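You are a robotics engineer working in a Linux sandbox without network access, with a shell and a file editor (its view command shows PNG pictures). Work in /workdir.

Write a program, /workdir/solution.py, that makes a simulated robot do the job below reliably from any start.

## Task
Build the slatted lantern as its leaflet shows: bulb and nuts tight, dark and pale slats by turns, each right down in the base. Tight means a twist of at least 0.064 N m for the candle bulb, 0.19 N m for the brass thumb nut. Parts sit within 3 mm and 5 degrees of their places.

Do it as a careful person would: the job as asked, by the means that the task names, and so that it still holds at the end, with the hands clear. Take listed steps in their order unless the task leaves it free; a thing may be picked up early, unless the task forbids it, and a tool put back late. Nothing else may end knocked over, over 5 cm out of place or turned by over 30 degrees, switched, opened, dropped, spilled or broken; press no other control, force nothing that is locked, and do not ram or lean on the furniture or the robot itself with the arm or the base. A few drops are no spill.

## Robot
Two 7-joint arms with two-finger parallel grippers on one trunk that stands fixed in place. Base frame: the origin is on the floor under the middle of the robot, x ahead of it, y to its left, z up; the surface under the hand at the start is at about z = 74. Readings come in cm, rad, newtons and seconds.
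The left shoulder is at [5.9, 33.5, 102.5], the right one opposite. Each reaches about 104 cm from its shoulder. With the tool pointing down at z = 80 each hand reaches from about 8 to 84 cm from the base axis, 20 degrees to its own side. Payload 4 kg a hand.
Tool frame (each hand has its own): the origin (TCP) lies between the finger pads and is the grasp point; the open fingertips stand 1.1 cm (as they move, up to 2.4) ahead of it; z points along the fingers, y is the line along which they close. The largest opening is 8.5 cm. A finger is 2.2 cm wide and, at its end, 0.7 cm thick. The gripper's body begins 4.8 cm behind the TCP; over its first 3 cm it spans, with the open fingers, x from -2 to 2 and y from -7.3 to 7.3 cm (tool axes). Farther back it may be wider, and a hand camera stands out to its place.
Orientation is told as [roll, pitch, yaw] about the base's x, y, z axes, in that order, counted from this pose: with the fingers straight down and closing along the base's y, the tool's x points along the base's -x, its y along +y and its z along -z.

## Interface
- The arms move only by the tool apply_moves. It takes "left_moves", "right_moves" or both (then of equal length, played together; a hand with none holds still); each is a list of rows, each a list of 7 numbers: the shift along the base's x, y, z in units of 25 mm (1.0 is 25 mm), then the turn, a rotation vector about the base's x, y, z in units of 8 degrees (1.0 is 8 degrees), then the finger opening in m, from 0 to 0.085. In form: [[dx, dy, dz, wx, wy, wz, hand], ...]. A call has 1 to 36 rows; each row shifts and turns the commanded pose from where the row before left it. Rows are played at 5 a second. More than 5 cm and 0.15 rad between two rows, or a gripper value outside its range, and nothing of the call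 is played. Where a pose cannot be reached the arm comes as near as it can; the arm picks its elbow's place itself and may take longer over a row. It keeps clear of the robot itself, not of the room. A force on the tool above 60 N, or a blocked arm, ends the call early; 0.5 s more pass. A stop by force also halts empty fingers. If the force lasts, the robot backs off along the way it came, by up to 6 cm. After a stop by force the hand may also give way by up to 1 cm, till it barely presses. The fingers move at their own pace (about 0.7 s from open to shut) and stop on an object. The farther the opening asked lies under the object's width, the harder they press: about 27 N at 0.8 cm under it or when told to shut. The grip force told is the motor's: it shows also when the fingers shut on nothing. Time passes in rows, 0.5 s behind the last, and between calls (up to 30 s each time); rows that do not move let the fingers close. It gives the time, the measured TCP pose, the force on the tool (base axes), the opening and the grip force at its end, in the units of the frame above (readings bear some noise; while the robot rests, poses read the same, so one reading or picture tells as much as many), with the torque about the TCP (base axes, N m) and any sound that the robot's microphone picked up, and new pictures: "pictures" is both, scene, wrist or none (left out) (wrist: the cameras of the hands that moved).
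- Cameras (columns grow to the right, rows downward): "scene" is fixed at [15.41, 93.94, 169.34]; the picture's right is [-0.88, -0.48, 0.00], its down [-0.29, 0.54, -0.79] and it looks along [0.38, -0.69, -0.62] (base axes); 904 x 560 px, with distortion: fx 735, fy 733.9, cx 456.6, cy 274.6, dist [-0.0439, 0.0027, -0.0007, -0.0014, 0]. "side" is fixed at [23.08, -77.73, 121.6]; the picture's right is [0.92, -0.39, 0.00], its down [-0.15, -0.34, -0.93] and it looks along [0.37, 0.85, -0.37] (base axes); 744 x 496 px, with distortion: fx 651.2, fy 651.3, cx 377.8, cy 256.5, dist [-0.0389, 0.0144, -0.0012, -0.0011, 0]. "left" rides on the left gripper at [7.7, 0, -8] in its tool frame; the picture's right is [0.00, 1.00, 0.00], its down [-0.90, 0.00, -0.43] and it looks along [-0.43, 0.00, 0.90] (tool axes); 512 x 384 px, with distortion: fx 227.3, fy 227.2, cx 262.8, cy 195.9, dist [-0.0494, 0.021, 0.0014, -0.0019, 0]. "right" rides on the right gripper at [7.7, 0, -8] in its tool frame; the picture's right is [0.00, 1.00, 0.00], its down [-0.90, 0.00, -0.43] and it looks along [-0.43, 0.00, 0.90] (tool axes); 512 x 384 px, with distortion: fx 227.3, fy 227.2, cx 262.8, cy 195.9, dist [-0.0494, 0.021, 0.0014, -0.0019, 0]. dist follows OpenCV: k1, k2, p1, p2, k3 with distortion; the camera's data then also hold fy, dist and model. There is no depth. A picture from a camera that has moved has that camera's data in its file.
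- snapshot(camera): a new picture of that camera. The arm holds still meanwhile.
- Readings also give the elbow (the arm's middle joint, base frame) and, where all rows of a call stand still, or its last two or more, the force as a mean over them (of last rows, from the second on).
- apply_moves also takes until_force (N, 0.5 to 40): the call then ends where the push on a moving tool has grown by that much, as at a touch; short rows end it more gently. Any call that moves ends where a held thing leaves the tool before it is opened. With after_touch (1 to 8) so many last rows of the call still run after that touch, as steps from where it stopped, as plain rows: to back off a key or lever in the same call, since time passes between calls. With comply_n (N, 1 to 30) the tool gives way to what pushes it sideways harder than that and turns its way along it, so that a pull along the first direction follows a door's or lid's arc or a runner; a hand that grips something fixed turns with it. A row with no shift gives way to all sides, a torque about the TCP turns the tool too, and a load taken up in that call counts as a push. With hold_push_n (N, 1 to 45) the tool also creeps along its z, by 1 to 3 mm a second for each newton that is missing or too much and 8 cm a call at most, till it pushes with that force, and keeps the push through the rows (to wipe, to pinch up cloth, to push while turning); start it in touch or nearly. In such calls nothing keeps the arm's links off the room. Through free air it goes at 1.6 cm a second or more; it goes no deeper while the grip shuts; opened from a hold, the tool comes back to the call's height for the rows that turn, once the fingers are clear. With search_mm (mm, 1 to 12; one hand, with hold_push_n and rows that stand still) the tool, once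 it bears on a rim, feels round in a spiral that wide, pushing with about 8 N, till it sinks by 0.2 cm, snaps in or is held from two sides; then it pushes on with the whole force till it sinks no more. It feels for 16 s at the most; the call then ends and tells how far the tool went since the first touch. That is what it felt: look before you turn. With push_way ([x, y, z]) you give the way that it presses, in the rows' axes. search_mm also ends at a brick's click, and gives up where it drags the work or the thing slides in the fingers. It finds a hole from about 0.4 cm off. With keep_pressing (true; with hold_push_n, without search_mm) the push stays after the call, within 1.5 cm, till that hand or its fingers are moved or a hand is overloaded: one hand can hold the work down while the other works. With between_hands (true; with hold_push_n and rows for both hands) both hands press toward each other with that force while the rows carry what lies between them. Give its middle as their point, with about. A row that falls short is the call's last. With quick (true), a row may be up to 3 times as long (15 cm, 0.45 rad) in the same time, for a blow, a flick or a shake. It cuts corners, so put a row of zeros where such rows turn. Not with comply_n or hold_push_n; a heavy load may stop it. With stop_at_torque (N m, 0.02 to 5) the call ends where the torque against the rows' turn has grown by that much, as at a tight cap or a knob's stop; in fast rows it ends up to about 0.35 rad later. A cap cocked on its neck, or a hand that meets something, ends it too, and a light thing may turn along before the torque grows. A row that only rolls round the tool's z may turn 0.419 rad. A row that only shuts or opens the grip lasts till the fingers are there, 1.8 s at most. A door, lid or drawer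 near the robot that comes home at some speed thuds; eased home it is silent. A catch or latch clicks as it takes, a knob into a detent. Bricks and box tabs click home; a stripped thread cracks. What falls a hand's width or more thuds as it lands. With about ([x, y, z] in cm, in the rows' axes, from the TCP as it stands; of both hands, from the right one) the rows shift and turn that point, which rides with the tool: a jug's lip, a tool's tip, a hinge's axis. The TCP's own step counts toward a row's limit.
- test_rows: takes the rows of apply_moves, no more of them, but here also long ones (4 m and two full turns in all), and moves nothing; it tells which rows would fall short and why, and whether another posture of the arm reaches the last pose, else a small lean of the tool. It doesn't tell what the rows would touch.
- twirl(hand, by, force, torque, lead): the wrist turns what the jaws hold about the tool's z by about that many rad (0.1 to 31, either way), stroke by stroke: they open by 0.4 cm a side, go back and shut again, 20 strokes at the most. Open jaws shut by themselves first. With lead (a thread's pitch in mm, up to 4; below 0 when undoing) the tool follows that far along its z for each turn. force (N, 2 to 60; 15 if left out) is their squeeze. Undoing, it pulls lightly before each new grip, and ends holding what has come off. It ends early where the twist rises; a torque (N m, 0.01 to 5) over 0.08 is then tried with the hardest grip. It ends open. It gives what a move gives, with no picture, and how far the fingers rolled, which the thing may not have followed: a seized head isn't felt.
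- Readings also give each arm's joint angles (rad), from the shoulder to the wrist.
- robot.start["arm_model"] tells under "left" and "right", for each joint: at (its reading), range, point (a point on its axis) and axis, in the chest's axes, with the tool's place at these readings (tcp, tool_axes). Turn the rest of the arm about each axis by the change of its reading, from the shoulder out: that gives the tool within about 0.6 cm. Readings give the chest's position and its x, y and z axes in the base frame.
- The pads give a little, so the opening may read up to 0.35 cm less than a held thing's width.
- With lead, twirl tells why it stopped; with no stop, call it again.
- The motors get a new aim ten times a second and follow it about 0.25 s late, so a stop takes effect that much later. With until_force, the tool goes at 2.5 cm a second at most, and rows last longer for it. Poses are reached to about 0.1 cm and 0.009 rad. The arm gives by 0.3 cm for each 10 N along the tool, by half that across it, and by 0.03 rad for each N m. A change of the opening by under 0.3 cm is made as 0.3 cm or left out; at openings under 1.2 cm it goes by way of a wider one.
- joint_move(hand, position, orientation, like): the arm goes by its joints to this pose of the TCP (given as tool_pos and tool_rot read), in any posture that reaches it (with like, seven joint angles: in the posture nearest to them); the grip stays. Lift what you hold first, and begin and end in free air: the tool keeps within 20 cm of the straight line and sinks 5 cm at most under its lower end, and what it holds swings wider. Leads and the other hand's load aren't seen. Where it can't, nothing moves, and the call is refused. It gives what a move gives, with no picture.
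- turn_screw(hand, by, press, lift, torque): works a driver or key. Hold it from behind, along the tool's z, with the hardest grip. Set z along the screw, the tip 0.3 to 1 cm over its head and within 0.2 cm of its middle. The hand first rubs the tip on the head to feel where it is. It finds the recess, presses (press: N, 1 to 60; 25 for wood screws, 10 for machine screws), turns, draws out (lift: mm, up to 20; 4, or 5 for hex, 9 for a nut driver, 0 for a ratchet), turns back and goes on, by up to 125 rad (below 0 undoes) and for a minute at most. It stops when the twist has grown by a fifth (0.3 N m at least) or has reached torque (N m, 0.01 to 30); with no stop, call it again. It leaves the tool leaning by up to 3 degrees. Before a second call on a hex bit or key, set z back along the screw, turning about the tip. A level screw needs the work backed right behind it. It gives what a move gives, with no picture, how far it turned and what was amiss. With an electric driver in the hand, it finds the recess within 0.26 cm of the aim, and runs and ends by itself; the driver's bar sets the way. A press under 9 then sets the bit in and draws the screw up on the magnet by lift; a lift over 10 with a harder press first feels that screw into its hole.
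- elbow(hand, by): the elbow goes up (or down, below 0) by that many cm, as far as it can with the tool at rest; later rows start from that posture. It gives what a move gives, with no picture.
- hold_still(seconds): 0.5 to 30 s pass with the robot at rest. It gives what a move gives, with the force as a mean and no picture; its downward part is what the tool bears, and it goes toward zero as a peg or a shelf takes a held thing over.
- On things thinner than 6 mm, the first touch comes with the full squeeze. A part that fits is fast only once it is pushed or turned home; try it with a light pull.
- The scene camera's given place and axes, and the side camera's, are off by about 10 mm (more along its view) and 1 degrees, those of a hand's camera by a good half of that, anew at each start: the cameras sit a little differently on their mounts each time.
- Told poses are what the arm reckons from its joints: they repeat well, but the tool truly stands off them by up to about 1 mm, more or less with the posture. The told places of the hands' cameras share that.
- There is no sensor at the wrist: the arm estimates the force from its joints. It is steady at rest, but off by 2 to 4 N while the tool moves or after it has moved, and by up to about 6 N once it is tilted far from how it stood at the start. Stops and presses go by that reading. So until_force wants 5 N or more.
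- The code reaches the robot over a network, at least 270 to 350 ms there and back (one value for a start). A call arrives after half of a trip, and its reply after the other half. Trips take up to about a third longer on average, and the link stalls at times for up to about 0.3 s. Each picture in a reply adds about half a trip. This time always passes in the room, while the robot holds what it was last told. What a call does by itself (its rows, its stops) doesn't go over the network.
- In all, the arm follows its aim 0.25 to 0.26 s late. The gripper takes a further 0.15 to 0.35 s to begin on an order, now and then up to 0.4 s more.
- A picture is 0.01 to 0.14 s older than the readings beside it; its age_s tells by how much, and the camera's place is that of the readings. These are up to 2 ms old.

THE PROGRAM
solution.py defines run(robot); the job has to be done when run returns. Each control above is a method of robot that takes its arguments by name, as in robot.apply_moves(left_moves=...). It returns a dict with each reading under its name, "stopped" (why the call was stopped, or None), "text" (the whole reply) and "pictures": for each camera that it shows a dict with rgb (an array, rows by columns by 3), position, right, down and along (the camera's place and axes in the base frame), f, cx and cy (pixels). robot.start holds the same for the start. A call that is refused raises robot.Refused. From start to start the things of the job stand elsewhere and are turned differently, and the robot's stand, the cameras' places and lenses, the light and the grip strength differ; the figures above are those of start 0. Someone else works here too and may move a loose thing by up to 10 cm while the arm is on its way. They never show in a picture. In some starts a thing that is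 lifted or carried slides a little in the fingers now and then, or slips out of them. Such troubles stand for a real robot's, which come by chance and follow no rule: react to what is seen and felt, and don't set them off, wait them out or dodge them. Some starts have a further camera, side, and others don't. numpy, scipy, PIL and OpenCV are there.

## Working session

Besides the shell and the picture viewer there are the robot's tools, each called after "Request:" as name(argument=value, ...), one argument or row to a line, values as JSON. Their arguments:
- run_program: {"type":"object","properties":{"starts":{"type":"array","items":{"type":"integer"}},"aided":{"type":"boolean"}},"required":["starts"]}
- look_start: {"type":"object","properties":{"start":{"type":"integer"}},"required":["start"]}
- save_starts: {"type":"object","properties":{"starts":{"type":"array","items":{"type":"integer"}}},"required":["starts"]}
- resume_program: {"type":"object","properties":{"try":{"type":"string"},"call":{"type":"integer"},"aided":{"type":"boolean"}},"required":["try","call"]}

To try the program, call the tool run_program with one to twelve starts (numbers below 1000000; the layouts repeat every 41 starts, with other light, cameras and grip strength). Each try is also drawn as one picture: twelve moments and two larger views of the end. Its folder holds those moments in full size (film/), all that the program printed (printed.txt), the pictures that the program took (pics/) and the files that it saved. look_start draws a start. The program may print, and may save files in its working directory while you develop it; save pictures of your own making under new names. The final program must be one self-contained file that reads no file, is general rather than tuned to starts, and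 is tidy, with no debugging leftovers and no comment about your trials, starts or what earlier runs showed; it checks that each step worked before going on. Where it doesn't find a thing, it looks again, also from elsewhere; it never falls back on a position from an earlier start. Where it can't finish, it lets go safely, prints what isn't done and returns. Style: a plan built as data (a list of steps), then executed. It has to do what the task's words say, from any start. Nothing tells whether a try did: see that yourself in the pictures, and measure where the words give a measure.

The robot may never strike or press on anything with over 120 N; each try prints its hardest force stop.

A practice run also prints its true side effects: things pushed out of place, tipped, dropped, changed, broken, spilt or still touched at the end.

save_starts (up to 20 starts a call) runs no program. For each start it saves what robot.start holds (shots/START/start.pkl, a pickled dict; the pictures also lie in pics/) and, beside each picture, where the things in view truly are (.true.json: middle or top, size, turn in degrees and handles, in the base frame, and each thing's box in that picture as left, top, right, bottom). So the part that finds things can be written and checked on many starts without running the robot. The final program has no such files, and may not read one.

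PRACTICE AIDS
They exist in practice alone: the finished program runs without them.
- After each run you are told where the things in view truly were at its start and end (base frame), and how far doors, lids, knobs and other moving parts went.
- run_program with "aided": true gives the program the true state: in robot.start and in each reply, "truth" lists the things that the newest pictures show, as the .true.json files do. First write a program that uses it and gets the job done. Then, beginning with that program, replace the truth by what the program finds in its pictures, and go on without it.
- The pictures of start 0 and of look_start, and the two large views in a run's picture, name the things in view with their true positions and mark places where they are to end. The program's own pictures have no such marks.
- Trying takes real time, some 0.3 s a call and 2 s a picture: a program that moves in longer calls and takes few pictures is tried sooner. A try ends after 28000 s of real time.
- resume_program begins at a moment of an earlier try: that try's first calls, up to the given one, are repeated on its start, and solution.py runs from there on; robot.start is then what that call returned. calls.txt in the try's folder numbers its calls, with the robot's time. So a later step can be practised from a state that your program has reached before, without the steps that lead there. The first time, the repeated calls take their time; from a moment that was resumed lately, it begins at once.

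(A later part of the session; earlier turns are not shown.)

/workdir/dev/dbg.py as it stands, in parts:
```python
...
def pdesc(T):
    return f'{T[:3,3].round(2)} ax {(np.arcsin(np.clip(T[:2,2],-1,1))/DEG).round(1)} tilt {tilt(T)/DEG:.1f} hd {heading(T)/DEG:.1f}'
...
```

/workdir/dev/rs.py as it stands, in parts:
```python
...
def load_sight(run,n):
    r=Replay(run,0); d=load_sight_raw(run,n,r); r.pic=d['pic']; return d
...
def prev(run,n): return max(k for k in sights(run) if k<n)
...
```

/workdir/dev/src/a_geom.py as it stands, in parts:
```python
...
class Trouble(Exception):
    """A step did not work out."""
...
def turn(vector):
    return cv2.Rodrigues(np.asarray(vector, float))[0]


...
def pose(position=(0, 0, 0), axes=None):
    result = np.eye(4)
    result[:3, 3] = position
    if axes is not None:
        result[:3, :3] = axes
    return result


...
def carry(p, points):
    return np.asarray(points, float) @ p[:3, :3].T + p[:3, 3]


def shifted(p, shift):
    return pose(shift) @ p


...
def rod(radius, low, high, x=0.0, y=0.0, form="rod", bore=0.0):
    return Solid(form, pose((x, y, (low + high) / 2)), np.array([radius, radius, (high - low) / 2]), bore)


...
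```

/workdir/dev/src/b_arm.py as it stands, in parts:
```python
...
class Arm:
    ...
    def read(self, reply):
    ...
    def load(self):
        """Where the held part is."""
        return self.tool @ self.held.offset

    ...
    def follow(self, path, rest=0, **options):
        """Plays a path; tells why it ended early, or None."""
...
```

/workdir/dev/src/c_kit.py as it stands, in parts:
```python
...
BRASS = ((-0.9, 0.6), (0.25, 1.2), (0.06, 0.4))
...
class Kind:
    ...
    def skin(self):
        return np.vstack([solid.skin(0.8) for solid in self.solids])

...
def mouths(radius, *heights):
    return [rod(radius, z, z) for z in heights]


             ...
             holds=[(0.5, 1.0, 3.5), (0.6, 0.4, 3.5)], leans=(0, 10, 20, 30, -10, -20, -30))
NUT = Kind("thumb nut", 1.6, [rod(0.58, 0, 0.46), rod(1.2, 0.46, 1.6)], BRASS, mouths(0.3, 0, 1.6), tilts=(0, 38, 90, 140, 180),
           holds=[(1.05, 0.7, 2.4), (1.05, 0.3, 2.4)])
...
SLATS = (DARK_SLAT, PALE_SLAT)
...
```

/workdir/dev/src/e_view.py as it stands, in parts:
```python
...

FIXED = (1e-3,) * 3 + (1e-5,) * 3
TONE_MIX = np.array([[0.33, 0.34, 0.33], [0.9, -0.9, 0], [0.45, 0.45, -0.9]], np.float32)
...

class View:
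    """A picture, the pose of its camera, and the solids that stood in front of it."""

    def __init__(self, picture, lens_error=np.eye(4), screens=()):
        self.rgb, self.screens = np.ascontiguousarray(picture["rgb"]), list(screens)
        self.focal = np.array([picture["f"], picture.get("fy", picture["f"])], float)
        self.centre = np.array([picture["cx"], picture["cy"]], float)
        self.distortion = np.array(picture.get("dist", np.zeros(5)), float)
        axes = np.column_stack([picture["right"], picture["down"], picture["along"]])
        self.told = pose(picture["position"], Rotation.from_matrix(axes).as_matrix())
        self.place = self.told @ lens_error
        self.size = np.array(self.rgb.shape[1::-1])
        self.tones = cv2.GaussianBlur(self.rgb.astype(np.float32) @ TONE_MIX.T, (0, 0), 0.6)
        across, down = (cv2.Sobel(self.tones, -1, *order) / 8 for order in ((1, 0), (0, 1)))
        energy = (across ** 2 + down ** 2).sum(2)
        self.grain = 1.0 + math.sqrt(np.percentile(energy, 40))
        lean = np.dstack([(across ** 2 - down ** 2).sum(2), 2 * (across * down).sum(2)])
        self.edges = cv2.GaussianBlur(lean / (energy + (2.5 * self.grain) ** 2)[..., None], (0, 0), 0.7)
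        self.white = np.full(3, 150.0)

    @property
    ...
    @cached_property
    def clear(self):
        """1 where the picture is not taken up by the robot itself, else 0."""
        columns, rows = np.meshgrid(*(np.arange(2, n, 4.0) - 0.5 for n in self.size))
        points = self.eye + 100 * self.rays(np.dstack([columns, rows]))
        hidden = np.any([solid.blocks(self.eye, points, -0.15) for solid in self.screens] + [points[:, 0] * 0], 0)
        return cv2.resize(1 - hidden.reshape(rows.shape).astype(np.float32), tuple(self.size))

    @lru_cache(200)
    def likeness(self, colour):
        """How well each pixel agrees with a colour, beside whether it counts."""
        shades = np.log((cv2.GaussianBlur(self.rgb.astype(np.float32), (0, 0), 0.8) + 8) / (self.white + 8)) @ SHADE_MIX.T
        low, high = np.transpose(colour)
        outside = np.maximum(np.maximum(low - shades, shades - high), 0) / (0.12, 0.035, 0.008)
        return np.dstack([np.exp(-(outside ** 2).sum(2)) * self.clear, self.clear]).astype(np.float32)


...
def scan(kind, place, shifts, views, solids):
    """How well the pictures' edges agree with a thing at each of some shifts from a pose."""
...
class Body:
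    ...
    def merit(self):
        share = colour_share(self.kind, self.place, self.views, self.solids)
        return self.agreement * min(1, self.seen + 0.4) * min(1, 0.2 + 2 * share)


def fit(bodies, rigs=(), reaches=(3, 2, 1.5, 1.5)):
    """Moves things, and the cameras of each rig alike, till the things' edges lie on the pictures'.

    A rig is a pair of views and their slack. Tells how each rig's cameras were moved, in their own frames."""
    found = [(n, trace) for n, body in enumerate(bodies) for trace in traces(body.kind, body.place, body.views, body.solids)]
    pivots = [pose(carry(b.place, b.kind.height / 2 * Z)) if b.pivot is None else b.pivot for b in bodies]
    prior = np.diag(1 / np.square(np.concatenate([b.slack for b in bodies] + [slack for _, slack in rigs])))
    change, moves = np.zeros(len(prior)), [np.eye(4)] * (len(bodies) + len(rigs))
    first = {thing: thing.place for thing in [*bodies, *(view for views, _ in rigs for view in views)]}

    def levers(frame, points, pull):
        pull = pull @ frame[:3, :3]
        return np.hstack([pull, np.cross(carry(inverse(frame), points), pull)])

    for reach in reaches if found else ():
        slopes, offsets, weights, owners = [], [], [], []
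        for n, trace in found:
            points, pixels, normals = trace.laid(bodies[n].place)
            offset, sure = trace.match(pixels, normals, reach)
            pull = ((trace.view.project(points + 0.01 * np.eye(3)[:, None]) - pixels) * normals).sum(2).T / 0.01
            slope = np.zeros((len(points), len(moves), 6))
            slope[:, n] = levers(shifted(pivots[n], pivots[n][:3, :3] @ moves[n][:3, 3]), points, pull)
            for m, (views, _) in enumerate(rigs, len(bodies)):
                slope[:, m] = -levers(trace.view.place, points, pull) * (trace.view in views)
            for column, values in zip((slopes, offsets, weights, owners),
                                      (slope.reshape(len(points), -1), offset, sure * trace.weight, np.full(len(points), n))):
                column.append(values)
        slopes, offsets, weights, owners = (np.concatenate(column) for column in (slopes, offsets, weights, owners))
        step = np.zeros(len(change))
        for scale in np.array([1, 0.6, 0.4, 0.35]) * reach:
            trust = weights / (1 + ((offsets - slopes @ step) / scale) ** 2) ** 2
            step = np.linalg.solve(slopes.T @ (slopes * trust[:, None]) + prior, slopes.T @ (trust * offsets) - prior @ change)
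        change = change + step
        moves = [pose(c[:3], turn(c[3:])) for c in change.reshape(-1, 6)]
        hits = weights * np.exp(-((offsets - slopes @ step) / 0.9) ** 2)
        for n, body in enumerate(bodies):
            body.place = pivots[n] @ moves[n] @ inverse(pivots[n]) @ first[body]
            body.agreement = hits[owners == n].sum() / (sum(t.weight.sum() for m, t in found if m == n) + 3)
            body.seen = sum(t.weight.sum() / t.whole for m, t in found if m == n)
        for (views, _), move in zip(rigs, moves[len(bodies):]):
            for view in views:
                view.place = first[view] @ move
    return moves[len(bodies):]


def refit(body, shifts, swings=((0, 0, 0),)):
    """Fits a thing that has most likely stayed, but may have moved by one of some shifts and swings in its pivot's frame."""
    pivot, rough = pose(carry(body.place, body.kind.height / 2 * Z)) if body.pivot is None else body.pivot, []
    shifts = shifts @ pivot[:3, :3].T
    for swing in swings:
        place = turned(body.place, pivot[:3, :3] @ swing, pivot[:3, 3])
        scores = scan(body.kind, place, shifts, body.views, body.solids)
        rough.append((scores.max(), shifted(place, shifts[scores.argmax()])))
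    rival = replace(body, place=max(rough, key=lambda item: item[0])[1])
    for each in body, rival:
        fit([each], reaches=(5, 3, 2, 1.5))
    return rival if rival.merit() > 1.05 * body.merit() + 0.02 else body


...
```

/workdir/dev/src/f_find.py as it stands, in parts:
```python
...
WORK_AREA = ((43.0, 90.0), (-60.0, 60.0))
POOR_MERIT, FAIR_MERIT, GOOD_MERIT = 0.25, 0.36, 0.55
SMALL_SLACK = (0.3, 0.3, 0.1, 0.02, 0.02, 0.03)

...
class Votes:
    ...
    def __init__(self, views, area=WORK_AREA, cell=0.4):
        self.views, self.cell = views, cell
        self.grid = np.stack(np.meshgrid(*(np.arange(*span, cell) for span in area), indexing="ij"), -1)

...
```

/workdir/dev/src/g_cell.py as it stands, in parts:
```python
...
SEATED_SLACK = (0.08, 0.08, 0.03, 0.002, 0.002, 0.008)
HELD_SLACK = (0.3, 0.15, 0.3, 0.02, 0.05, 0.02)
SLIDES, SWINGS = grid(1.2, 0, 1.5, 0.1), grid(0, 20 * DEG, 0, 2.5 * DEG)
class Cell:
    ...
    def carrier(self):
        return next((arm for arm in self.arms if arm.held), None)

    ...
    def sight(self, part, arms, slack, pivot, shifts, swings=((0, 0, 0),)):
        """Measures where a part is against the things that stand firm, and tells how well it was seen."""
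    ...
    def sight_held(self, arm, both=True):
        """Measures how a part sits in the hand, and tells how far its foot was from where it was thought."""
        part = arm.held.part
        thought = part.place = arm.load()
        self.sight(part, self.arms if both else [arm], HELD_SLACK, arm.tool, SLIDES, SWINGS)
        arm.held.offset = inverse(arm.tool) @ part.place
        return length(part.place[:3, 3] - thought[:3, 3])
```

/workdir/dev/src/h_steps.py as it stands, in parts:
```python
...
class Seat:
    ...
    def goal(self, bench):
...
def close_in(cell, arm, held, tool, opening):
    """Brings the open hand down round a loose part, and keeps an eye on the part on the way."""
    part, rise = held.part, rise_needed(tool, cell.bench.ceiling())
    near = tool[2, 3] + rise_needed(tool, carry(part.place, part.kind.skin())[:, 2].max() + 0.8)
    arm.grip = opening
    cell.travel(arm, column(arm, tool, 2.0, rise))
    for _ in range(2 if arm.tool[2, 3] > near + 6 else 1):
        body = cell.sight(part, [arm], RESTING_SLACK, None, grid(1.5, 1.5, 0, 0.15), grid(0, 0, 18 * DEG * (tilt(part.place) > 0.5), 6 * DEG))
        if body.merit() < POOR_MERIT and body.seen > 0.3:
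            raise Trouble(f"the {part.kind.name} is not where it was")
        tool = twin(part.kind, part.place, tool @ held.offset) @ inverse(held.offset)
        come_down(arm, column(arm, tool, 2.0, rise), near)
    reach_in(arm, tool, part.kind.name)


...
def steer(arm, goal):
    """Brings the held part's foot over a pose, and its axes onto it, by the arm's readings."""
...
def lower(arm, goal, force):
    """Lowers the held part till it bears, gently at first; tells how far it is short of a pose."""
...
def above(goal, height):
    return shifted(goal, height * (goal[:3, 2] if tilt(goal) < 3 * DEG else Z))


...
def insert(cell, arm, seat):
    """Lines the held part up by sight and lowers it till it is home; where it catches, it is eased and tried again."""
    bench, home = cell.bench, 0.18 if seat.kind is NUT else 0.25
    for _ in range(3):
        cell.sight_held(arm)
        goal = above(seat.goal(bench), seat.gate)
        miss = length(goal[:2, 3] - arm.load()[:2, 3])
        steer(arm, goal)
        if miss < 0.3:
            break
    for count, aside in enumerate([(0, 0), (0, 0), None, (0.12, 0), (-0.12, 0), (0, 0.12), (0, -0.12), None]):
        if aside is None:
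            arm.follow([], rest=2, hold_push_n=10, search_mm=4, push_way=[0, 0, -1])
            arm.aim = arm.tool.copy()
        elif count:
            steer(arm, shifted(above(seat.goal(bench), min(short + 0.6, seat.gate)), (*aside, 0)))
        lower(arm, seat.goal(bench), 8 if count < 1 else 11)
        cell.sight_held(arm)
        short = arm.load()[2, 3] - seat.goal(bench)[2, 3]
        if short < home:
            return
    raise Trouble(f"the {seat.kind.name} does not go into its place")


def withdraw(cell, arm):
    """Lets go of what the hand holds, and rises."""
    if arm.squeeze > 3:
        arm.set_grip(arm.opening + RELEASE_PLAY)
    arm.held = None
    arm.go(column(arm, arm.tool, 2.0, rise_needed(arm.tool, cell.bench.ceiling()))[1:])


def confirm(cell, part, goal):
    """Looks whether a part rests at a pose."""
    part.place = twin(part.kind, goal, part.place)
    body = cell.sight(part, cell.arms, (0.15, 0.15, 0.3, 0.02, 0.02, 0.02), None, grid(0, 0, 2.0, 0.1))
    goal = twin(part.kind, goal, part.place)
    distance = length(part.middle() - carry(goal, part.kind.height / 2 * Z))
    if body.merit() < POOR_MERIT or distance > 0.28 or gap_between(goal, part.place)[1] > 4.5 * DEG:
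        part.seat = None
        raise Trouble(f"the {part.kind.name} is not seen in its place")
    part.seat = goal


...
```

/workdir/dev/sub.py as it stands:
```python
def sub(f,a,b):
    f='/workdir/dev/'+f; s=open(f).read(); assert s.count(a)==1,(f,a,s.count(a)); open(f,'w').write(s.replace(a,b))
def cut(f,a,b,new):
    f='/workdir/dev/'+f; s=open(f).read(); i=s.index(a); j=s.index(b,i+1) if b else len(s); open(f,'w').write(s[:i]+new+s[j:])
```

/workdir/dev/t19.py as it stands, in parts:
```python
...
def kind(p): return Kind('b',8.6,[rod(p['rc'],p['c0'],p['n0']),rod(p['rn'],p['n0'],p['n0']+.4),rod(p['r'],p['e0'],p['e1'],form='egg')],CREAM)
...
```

View /workdir/v/rs.png

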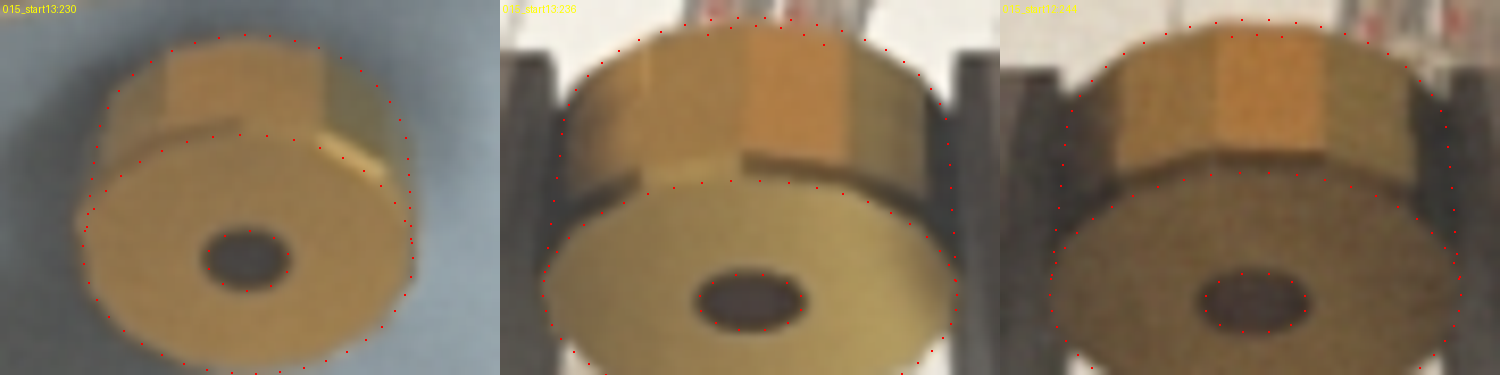

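```bash
cd /workdir/dev; python - <<'EOF'
exec(open('sub.py').read())
sub('src/e_view.py','''        self.white = np.full(3, 150.0)
''','''        self.white, self.known = np.full(3, 150.0), {}
''')
sub('src/e_view.py','''    @lru_cache(200)
    def likeness''','''    @remembered
    def likeness''')
sub('src/e_view.py','''class View:''','''def remembered(method):
    """Keeps a method's results for as long as its object lives."""
    def recall(self, *key):
        if (method, key) not in self.known:
            self.known[method, key] = method(self, *key)
        return self.known[method, key]
    return recall


class View:''')
sub('src/f_find.py','''    @lru_cache(200)
    def layer''','''    @remembered
    def layer''')
sub('src/f_find.py','''    @lru_cache(200)
    def contrast''','''    @remembered
    def contrast''')
sub('src/f_find.py','''self.views, self.cell = views, cell''','''self.views, self.cell, self.known = views, cell, {}''')
sub('src/c_kit.py','''[rod(0.58, 0, 0.46), rod(1.2, 0.46, 1.6)], BRASS, mouths(0.3, 0, 1.6)''','''[rod(0.58, 0, 0.5), rod(1.18, 0.5, 1.6)], BRASS, mouths(0.32, 0, 1.6)''')
# scale nuisance
sub('src/e_view.py','''    A rig is a pair of views and their slack. Tells how each rig's cameras were moved, in their own frames."""''',
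'''    A rig is a pair of views and their slack. Each thing may look a little larger or smaller than its model."""''')
sub('src/e_view.py','''    prior = np.diag(1 / np.square(np.concatenate([b.slack for b in bodies] + [slack for _, slack in rigs])))
''','''    slacks = [(*b.slack, 0.06 / np.ptp(b.kind.skin(), axis=0).max()) for b in bodies] + [(*slack, 1) for _, slack in rigs]
    prior = np.diag(1 / np.square(np.ravel(slacks)))
''')
sub('src/e_view.py','''            slope = np.zeros((len(points), len(moves), 6))
            slope[:, n] = levers(shifted(pivots[n], pivots[n][:3, :3] @ moves[n][:3, 3]), points, pull)
            for m, (views, _) in enumerate(rigs, len(bodies)):
                slope[:, m] = -levers''','''            slope = np.zeros((len(points), len(moves), 7))
            slope[:, n, :6] = levers(shifted(pivots[n], pivots[n][:3, :3] @ moves[n][:3, 3]), points, pull)
            slope[:, n, 6] = ((points - carry(bodies[n].place, bodies[n].kind.height / 2 * Z)) * pull).sum(1)
            for m, (views, _) in enumerate(rigs, len(bodies)):
                slope[:, m, :6] = -levers''')
sub('src/e_view.py','''        change = change + step
        moves = [pose(c[:3], turn(c[3:])) for c in change.reshape(-1, 6)]''','''        change = change + step
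        change[6::7] = 0
        moves = [pose(c[:3], turn(c[3:6])) for c in change.reshape(-1, 7)]''')
sub('src/e_view.py','''                view.place = first[view] @ move
    return moves[len(bodies):]
''','''                view.place = first[view] @ move
''')
sub('src/e_view.py','''        scores = scan(body.kind, place, shifts, body.views, body.solids)
        rough.append((scores.max(), shifted(place, shifts[scores.argmax()])))
    rival''','''        scores = scan(body.kind, place, shifts, body.views, body.solids) - np.linalg.norm(shifts * (0.06, 0.06, 0.015), axis=1)
        rough.append((scores.max(), shifted(place, shifts[scores.argmax()])))
    rival''')
sub('src/e_view.py','''        return self.agreement * min(1, self.seen + 0.4) * min(1, 0.2 + 2 * share)
''','''        return self.agreement * min(1, self.seen + 0.4) * min(1, 0.2 + 2 * share)

    def is_there(self):
        return self.agreement > 0.55 or self.merit() > POOR_MERIT
''')
sub('src/f_find.py','''POOR_MERIT, FAIR_MERIT, GOOD_MERIT = 0.25, 0.36, 0.55
''','')
sub('src/e_view.py','''FIXED = (1e-3,)''','''POOR_MERIT, FAIR_MERIT, GOOD_MERIT = 0.25, 0.36, 0.55
FIXED = (1e-3,)''')
sub('src/g_cell.py','''HELD_SLACK = (0.3, 0.15, 0.3, 0.02, 0.05, 0.02)''','''HELD_SLACK = (0.1, 0.1, 0.12, 0.02, 0.05, 0.02)''')
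sub('src/h_steps.py','''if body.merit() < POOR_MERIT and body.seen > 0.3:''','''if body.seen > 0.3 and not body.is_there():''')
sub('src/h_steps.py','''if body.merit() < POOR_MERIT or distance''','''if not body.is_there() or distance''')
cut('src/h_steps.py','''    for count, aside in enumerate([(0, 0), (0, 0), None''','''def withdraw''','''    asides, searches = [(0, 0), (0.12, 0), (-0.12, 0), (0, 0.12), (0, -0.12), (0, 0)], 0
    for count in range(9):
        lower(arm, seat.goal(bench), 11 if count else 8)
        cell.sight_held(arm)
        short = arm.load()[2, 3] - seat.goal(bench)[2, 3]
        if short < home:
            return
        entered = short < seat.gate - 0.8 and seat.kind not in SLATS
        if searches < min(3, 1 + count // 2 if entered else (count + 1) // 2) and not (seat.kind in SLATS and short > 3):
            searches += 1
            arm.follow([], rest=2, hold_push_n=10, search_mm=4, push_way=[0, 0, -1])
            arm.aim = arm.tool.copy()
        elif asides:
            steer(arm, shifted(above(seat.goal(bench), min(short + 0.6, seat.gate)), (*asides.pop(0), 0)))
    raise Trouble(f"the {seat.kind.name} does not go into its place")


''')
EOF
grep -n "= fit(\|fit(bodies" src/*.py; cat > t30.py <<'EOF'
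exec(open('rs.py').read().split("if __name__")[0])
import resource
for run,ns in [('015_start13',(228,230,236,238,241,244,250)),('015_start12',(236,238,244,248,254)),('015_start13',(99,105,110,211,214,222))]:
  for n in ns:
    k=prev(run,n); d=load_sight(run,k); c=d['cell']; a=c.carrier(); p=d['part']; was=p.place
    if a: c.sight_held(a,len(d['arms'])>1)
    else: c.sight(p,[x for x in c.arms if x.side in d['arms']],*d['args'])
    print(run,n,p.kind.name,pdesc(p.place),p.place[:3,3]-was[:3,3])
print(resource.getrusage(0).ru_maxrss/1000)
EOF
python t30.py; sed -n 1,30p t13.py
```

```text
src/e_view.py:184:def fit(bodies, rigs=(), reaches=(3, 2, 1.5, 1.5)):
src/f_find.py:174:        fit(bodies, [(rig, (0.5, 0.5, 0.5, 0.01, 0.01, 0.01)) for rig in rigs], reaches)
015_start13 228 thumb nut [52.48 -4.17 75.19] ax [0. 0.] tilt 0.0 hd -0.0 [-0.   -0.04  0.  ]
015_start13 230 thumb nut [52.51 -4.18 75.19] ax [ 0.1 -0. ] tilt 0.1 hd -0.0 [ 0.02 -0.01  0.  ]
015_start13 236 thumb nut [72.66 16.88 95.22] ax [0.3 0.2] tilt 0.4 hd 29.9 [-0.05  0.1  -0.04]
015_start13 238 thumb nut [72.81 16.91 95.16] ax [-0.2 -0.1] tilt 0.2 hd 29.7 [ 0.05 -0.06  0.07]
015_start13 241 thumb nut [72.72 16.86 92.93] ax [-0.6  0.3] tilt 0.7 hd 30.4 [-0.09 -0.   -0.03]
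015_start13 244 thumb nut [72.81 16.83 92.26] ax [-7.5 -4.3] tilt 8.7 hd 30.3 [-0.02  0.    0.1 ]
015_start13 250 thumb nut [72.67 16.8  92.32] ax [0.7 0.2] tilt 0.7 hd 30.0 [-0.06 -0.08  0.04]
015_start12 236 thumb nut [52.9  -5.69 75.24] ax [-0. -0.] tilt 0.0 hd -0.0 [ 0.   -0.04  0.  ]
015_start12 238 thumb nut [52.91 -5.71 75.24] ax [ 0.1 -0. ] tilt 0.1 hd -0.0 [ 0.01 -0.02  0.  ]
015_start12 244 thumb nut [72.74 11.77 95.15] ax [ 0.2 -0.1] tilt 0.2 hd 15.1 [-0.02 -0.03 -0.02]
015_start12 248 thumb nut [72.64 11.75 93.04] ax [1.1 0.3] tilt 1.1 hd 15.2 [-0.33 -0.04  0.27]
015_start12 254 thumb nut [72.67 11.72 92.4 ] ax [0.9 0.3] tilt 0.9 hd 15.2 [-0.09 -0.03 -0.02]
015_start13 99 corner sleeve [58.53 33.54 75.3 ] ax [-0.3 -0.1] tilt 0.3 hd 0.1 [ 0.04 -0.05 -0.01]
015_start13 105 corner sleeve [72.74 16.94 92.82] ax [0.5 0.6] tilt 0.8 hd 14.8 [-0.18  0.09  0.09]
015_start13 110 corner sleeve [72.84 16.95 77.64] ax [ 0.2 -0.1] tilt 0.2 hd 14.7 [-0.01  0.05 -0.05]
015_start13 211 top frame [66.9  11.03 95.67] ax [-0.4  0.2] tilt 0.5 hd -0.2 [-0.08 -0.03  0.07]
015_start13 214 top frame [66.95 11.23 93.07] ax [-0.  -0.1] tilt 0.1 hd 0.1 [ 0.04  0.17 -0.02]
015_start13 222 top frame [66.96 11.11 90.66] ax [ 0.1 -0. ] tilt 0.1 hd 0.1 [ 0.02 -0.05 -0.02]
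142.964
from off import *
TR=pickle.load(open('cache/bulbs.pkl','rb'))
for run in [r for r in RUNS if r.split('start')[1] in sys.argv[1:]]:
    V,L=survey2(run); tb=truth_bench(truth_of_run(run)); T0=time.time(); tb.loose(BULB)[0].place=TR[run]
    b=map_bench([V[:7],V[7:]]); T1=time.time(); take_stock(b,V); print(run,'%.0f %.0f s'%(T1-T0,time.time()-T1),end=' ')
    off=b.lantern[:3,3]-tb.lantern[:3,3]; last=None
    for q in b.fixtures+b.parts:
        k=q.kind; mid=q.middle(); T=[t for t in tb.parts+tb.fixtures if t.kind is k]
        t=min(T,key=lambda t:length(mid-t.middle())) if T else None; e=length(mid-t.middle()-off) if T else 9
        if k in (HOLDER,BULB,NUT) or q.merit<.5 or e>.3: print(('' if k is last else k.name[-6:]+':')+f'{q.merit*100:.0f}',f'e{e*10:.1f}' if e<1 else ','.join(f'{v:.1f}' for v in mid-(0,tb.lantern[1,3]-1,0)),f't{tilt(q.place)/DEG:.0f}' if tilt(q.place)>2.5*DEG else '',end=';'); last=k
    print('' if len(b.parts)==20 and len(b.fixtures)==4 else 'MISSING',flush=True)
    pickle.dump((b.lantern,[(p.kind.name,p.place) for p in b.parts+b.fixtures]),open(f'cache/{run}.pkl','wb'))
```

```bash
cd /workdir/dev; ls; wc -l src/*; cat mk.sh; cat dbg.py; cat lg; nproc; free -m
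```

```text
ba.py
cache
cam.py
d4_left.npy
d4_right.npy
dbg.py
e1.py
e2.py
e3.py
e4.py
e5.py
e6.py
e7.py
e8.py
e9.py
exp_common.py
lg
lib0.py
mk.sh
mont.py
o1.txt
o2.txt
off.py
rs.py
src
stub.py
sub.py
t1.py
t10.py
t11.py
t12.py
t13.py
t14.py
t15.py
t16.py
t17.py
t18.py
t19.py
t2.py
t20.py
t21.py
t22.py
t23.py
t24.py
t25.py
t26.py
t27.py
t28.py
t29.py
t3.py
t30.py
t4.py
t5.py
t6.py
t7.py
t8.py
t9.py
top.py
truthbench.py
vt.py
  228 src/a_geom.py
  233 src/b_arm.py
  147 src/c_kit.py
  257 src/d_plan.py
  287 src/e_view.py
  214 src/f_find.py
  139 src/g_cell.py
  344 src/h_steps.py
   96 src/i_run.py
 1945 total
#!/bin/bash
# mk.sh files... : src + files -> solution.py
cd /workdir/dev; cat src/[a-z]_*.py "$@" > ../solution.py


# ---- development harness ----
import sys, time, pickle, traceback, io
np.set_printoptions(precision=2, suppress=True, linewidth=220)
RESUME = globals().get('RESUME')          # (folder, step number)
STOP_AT = globals().get('STOP_AT', 99)
def desc(T):
    s, y = swing_and_yaw(T[:3, :3]); return f'{T[:3,3].round(2)} yaw {y/DEG:.0f} lean {length(s)/DEG:.0f}'
def pdesc(T):
    return f'{T[:3,3].round(2)} ax {(np.arcsin(np.clip(T[:2,2],-1,1))/DEG).round(1)} tilt {tilt(T)/DEG:.1f} hd {heading(T)/DEG:.1f}'
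def extra(rep):
    return ' | '.join(l for l in rep['text'].split('\n') if l and not l.startswith(('left_', 'right_', 'time', 'chest', 'left joints', 'right joints', 'picture')))
class Proxy:
    def __init__(s, robot, n=0):
        s.r = robot; s.n = n; s.start = robot.start; s.Refused = robot.Refused; s.t = robot.start.get('time', 0); s.f = open('moves.txt', 'w', buffering=1); s.pics = 0; s.truth = None
    def __getattr__(s, name):
        fn = getattr(s.r, name)
        def call(**kw):
            s.n += 1; rep = fn(**kw); s.t = rep.get('time', s.t)
            if rep.get('truth'): s.truth = rep['truth']
            if name == 'snapshot':
                s.pics += 1; print(s.n, 'snap', kw['camera'], s.pics, file=s.f); return rep
            sides = [x for x in ('left', 'right') if kw.get(x + '_moves') or kw.get('hand') == x] or ['left', 'right']
            for x in sides:
                T = pose(rep[x + '_tool_pos'], Rotation.from_euler('xyz', rep[x + '_tool_rot']).as_matrix() @ DOWN)
                print(s.n, f't={s.t}', name, x[0], len(kw.get(x + '_moves') or ()), {k: v for k, v in kw.items() if 'moves' not in k} or '', desc(T), 'f', rep[x + '_contact_force'], 'tq', rep[x + '_torque'],
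                      'op', rep[x + '_opening'], 'sq', rep[x + '_finger_force'], 'q', np.array(rep[x + '_joint angles']), extra(rep)[:260], file=s.f)
            if name == 'twirl': print('    twirl', s.n, extra(rep), [k for k in rep if not k.startswith(('left', 'right'))])
            if 'sound' in rep['text'] or 'thud' in rep['text'] or 'crack' in rep['text']: print('    SOUND', s.n, extra(rep)[:200])
            return rep
        return call
KINDS_ = {k.name: k for k in [*KIT, BASE, RACK, HOLDER, FINGERS]}
class Pk(pickle.Pickler):
    def persistent_id(s, o):
        return ('kind', o.name) if isinstance(o, Kind) else ('robot', 0) if isinstance(o, Proxy) else None
    def reducer_override(s, o):
        if type(o) in (Cell, Arm, Bench, Part, Hold, Solid):
            return dict, ([('__cls', type(o).__name__)],), None, None, iter([(k, v) for k, v in o.__dict__.items() if k != 'reply'])
        return NotImplemented
def load_cell(f, robot):
    class U(pickle.Unpickler):
        def persistent_load(s, p): return KINDS_[p[1]] if p[0] == 'kind' else robot
    seen = {}
    def mk(o):
        if isinstance(o, dict) and '__cls' in o:
            if id(o) not in seen:
                c = globals()[o['__cls']]; x = seen[id(o)] = c.__new__(c)
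                x.__dict__.update({k: mk(v) for k, v in o.items() if k != '__cls'})
            return seen[id(o)]
        return type(o)(mk(v) for v in o) if type(o) in (list, tuple) else o
    raw = U(open(f, 'rb')).load()
    return mk(raw)
def wrapf(name, post=None, pre=None, owner=None):
    old = getattr(owner, name) if owner else globals()[name]
    def new(*a, **k):
        st = pre(*a, **k) if pre else None
        t0 = time.process_time(); r = old(*a, **k)
        if post: post(r, st, time.process_time() - t0, *a, **k)
        return r
    setattr(owner, name, new) if owner else globals().__setitem__(name, new)
SIGHTS = [0]
def pre_sight(cell, part, arms, *a, **k):
    SIGHTS[0] += 1
    Pk(open(f'sight_{cell.robot.n:03d}.pkl', 'wb')).dump(dict(cell=cell, part=part, arms=[x.side for x in arms], args=a, kw=k, pic=cell.robot.pics))
    return part.place.copy()
def post_sight(body, was, dt, cell, part, arms, *a, **k):
    d = part.place[:3, 3] - was[:3, 3]
    print(f'    sight {cell.robot.n} {"".join(x.side[0] for x in arms)} {part.kind.name}: {pdesc(part.place)} moved {d} {gap_between(was, part.place)[1]/DEG:.1f}deg merit {body.merit():.2f} agr {body.agreement:.2f} seen {body.seen:.2f} cpu {dt:.1f}',
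          *[f'| {g.kind.name} off {(g.place[:3,3]-g.seat[:3,3])} {wrap(heading(g.place)-heading(g.seat))/DEG:.1f}' for g in cell.bench.fitted(FRAME, COLLAR) if g is not part and len(arms) > 1 and (g.kind is FRAME) == (part.kind in (NUT, *SLATS))])
wrapf('sight', post_sight, pre_sight, Cell)
def post_survey(r, st, dt, cell):
    print(f'    survey cpu {dt:.0f} lantern {pdesc(cell.bench.lantern)}')
    for p in cell.bench.parts + cell.bench.fixtures[1:]:
        if (p.seat is None or p.kind is HOLDER) and (p.kind not in (SLEEVE, *SLATS) or cell.surveys > 1): print(f'      {p.kind.name} {pdesc(p.place)} {p.merit:.2f}')
wrapf('survey', post_survey, None, Cell)
wrapf('pick', None, lambda cell, tr: print('    pick', cell.robot.n, tr.arm.side, desc(tr.pick), 'held', desc(inverse(tr.held.offset)), 'open', tr.opening, 'cost %.2f' % tr.cost))
wrapf('lower', lambda r, st, dt, arm, goal, force: print(f'    lower {arm.robot.n} short {r:.2f} miss {(arm.load()[:2,3]-goal[:2,3])} f {arm.force} op {arm.opening} {"TOUCH" if arm.reply["stopped"] else ""}'))
wrapf('steer', lambda r, n, dt, arm, goal: print(f'    steer {arm.robot.n} x{arm.robot.n-n} miss {arm.load()[:3,3]-goal[:3,3]} ax {(arm.load()[:2,2]-goal[:2,2])/DEG} tool {desc(arm.tool)}'), lambda arm, goal: arm.robot.n)
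wrapf('twist_at', lambda r, st, dt, arm, nut: print(f'    twist {arm.robot.n} {r:.3f} op {arm.opening}'))
wrapf('tighten', lambda r, st, dt, *a: print('    tighten ->', r))
wrapf('best_stroke', lambda r, st, dt, *a: print('    stroke', r[0] and r[0].side, len(r[1]) - 1, r[1] and desc(r[1][0]), f'cpu {dt:.1f}'))
wrapf('watch', lambda r, st, dt, cell, worker, *a: print('    watch', cell.robot.n, desc(cell.other(worker).tool), f'cpu {dt:.1f}'), None, Cell)
wrapf('recover', None, lambda cell: print('  RECOVER', cell.robot.n))
_carry_out = carry_out
def carry_out(cell, step):
    n = cell.number = getattr(cell, 'number', -1) + 1
    if n >= STOP_AT: raise SystemExit
    Pk(open(f'state_{n:02d}.pkl', 'wb')).dump(cell)
    print(f'STEP {n} call {cell.robot.n} t={cell.robot.t} real {time.time()-T0:.0f}: {step.title}')
    return _carry_out(cell, step)
_run, _Cell, _make_plan = run, Cell, make_plan
def run(robot):
    global T0, Cell, make_plan
    T0 = time.time(); out = sys.stdout; sys.stdout = open('log.txt', 'w', buffering=1); p = Proxy(robot)
    if RESUME:
        cell = load_cell(f'/workdir/runs/{RESUME[0]}/state_{RESUME[1]:02d}.pkl', p); cell.number = RESUME[1] - 1; p.n = RESUME[2]
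        for a in cell.arms: a.reply = robot.start
        Cell = lambda r: cell; make_plan = lambda: _make_plan()[RESUME[1]:]
    try: _run(p)
    except SystemExit: print('stopped early')
    except Exception: traceback.print_exc(file=sys.stdout)
    print(f'END call {p.n} t={p.t} real {time.time()-T0:.0f} pics {p.pics}')
    sys.stdout.close(); sys.stdout = out
    L = open('log.txt').read().split('\n')
    print('\n'.join(l[:160] for l in L if l and not l.startswith((' ', 'STEP')))[-1200:])
#!/bin/bash
# lg RUN FROMSTEP [TOSTEP]: compact log
sed -n "/^STEP $2 /,/^STEP ${3:-99} /p" /workdir/runs/$1/log.txt | grep -v "^      " | sed -E 's/ cpu [0-9.]+//; s/\| brass collar.*//; s/ agr [0-9.]+//; s/ tilt [0-9.]+//; s/corner |thumb |brass |candle |opal |top //; s/\[ +/[/g; s/ +\]/]/g; s/  +/ /g; s/ held .* open/ open/' | cut -c1-190
2
               total        used        free      shared  buff/cache   available
Mem:            3984         342        3527          13         336        3642
Swap:              0           0           0
```

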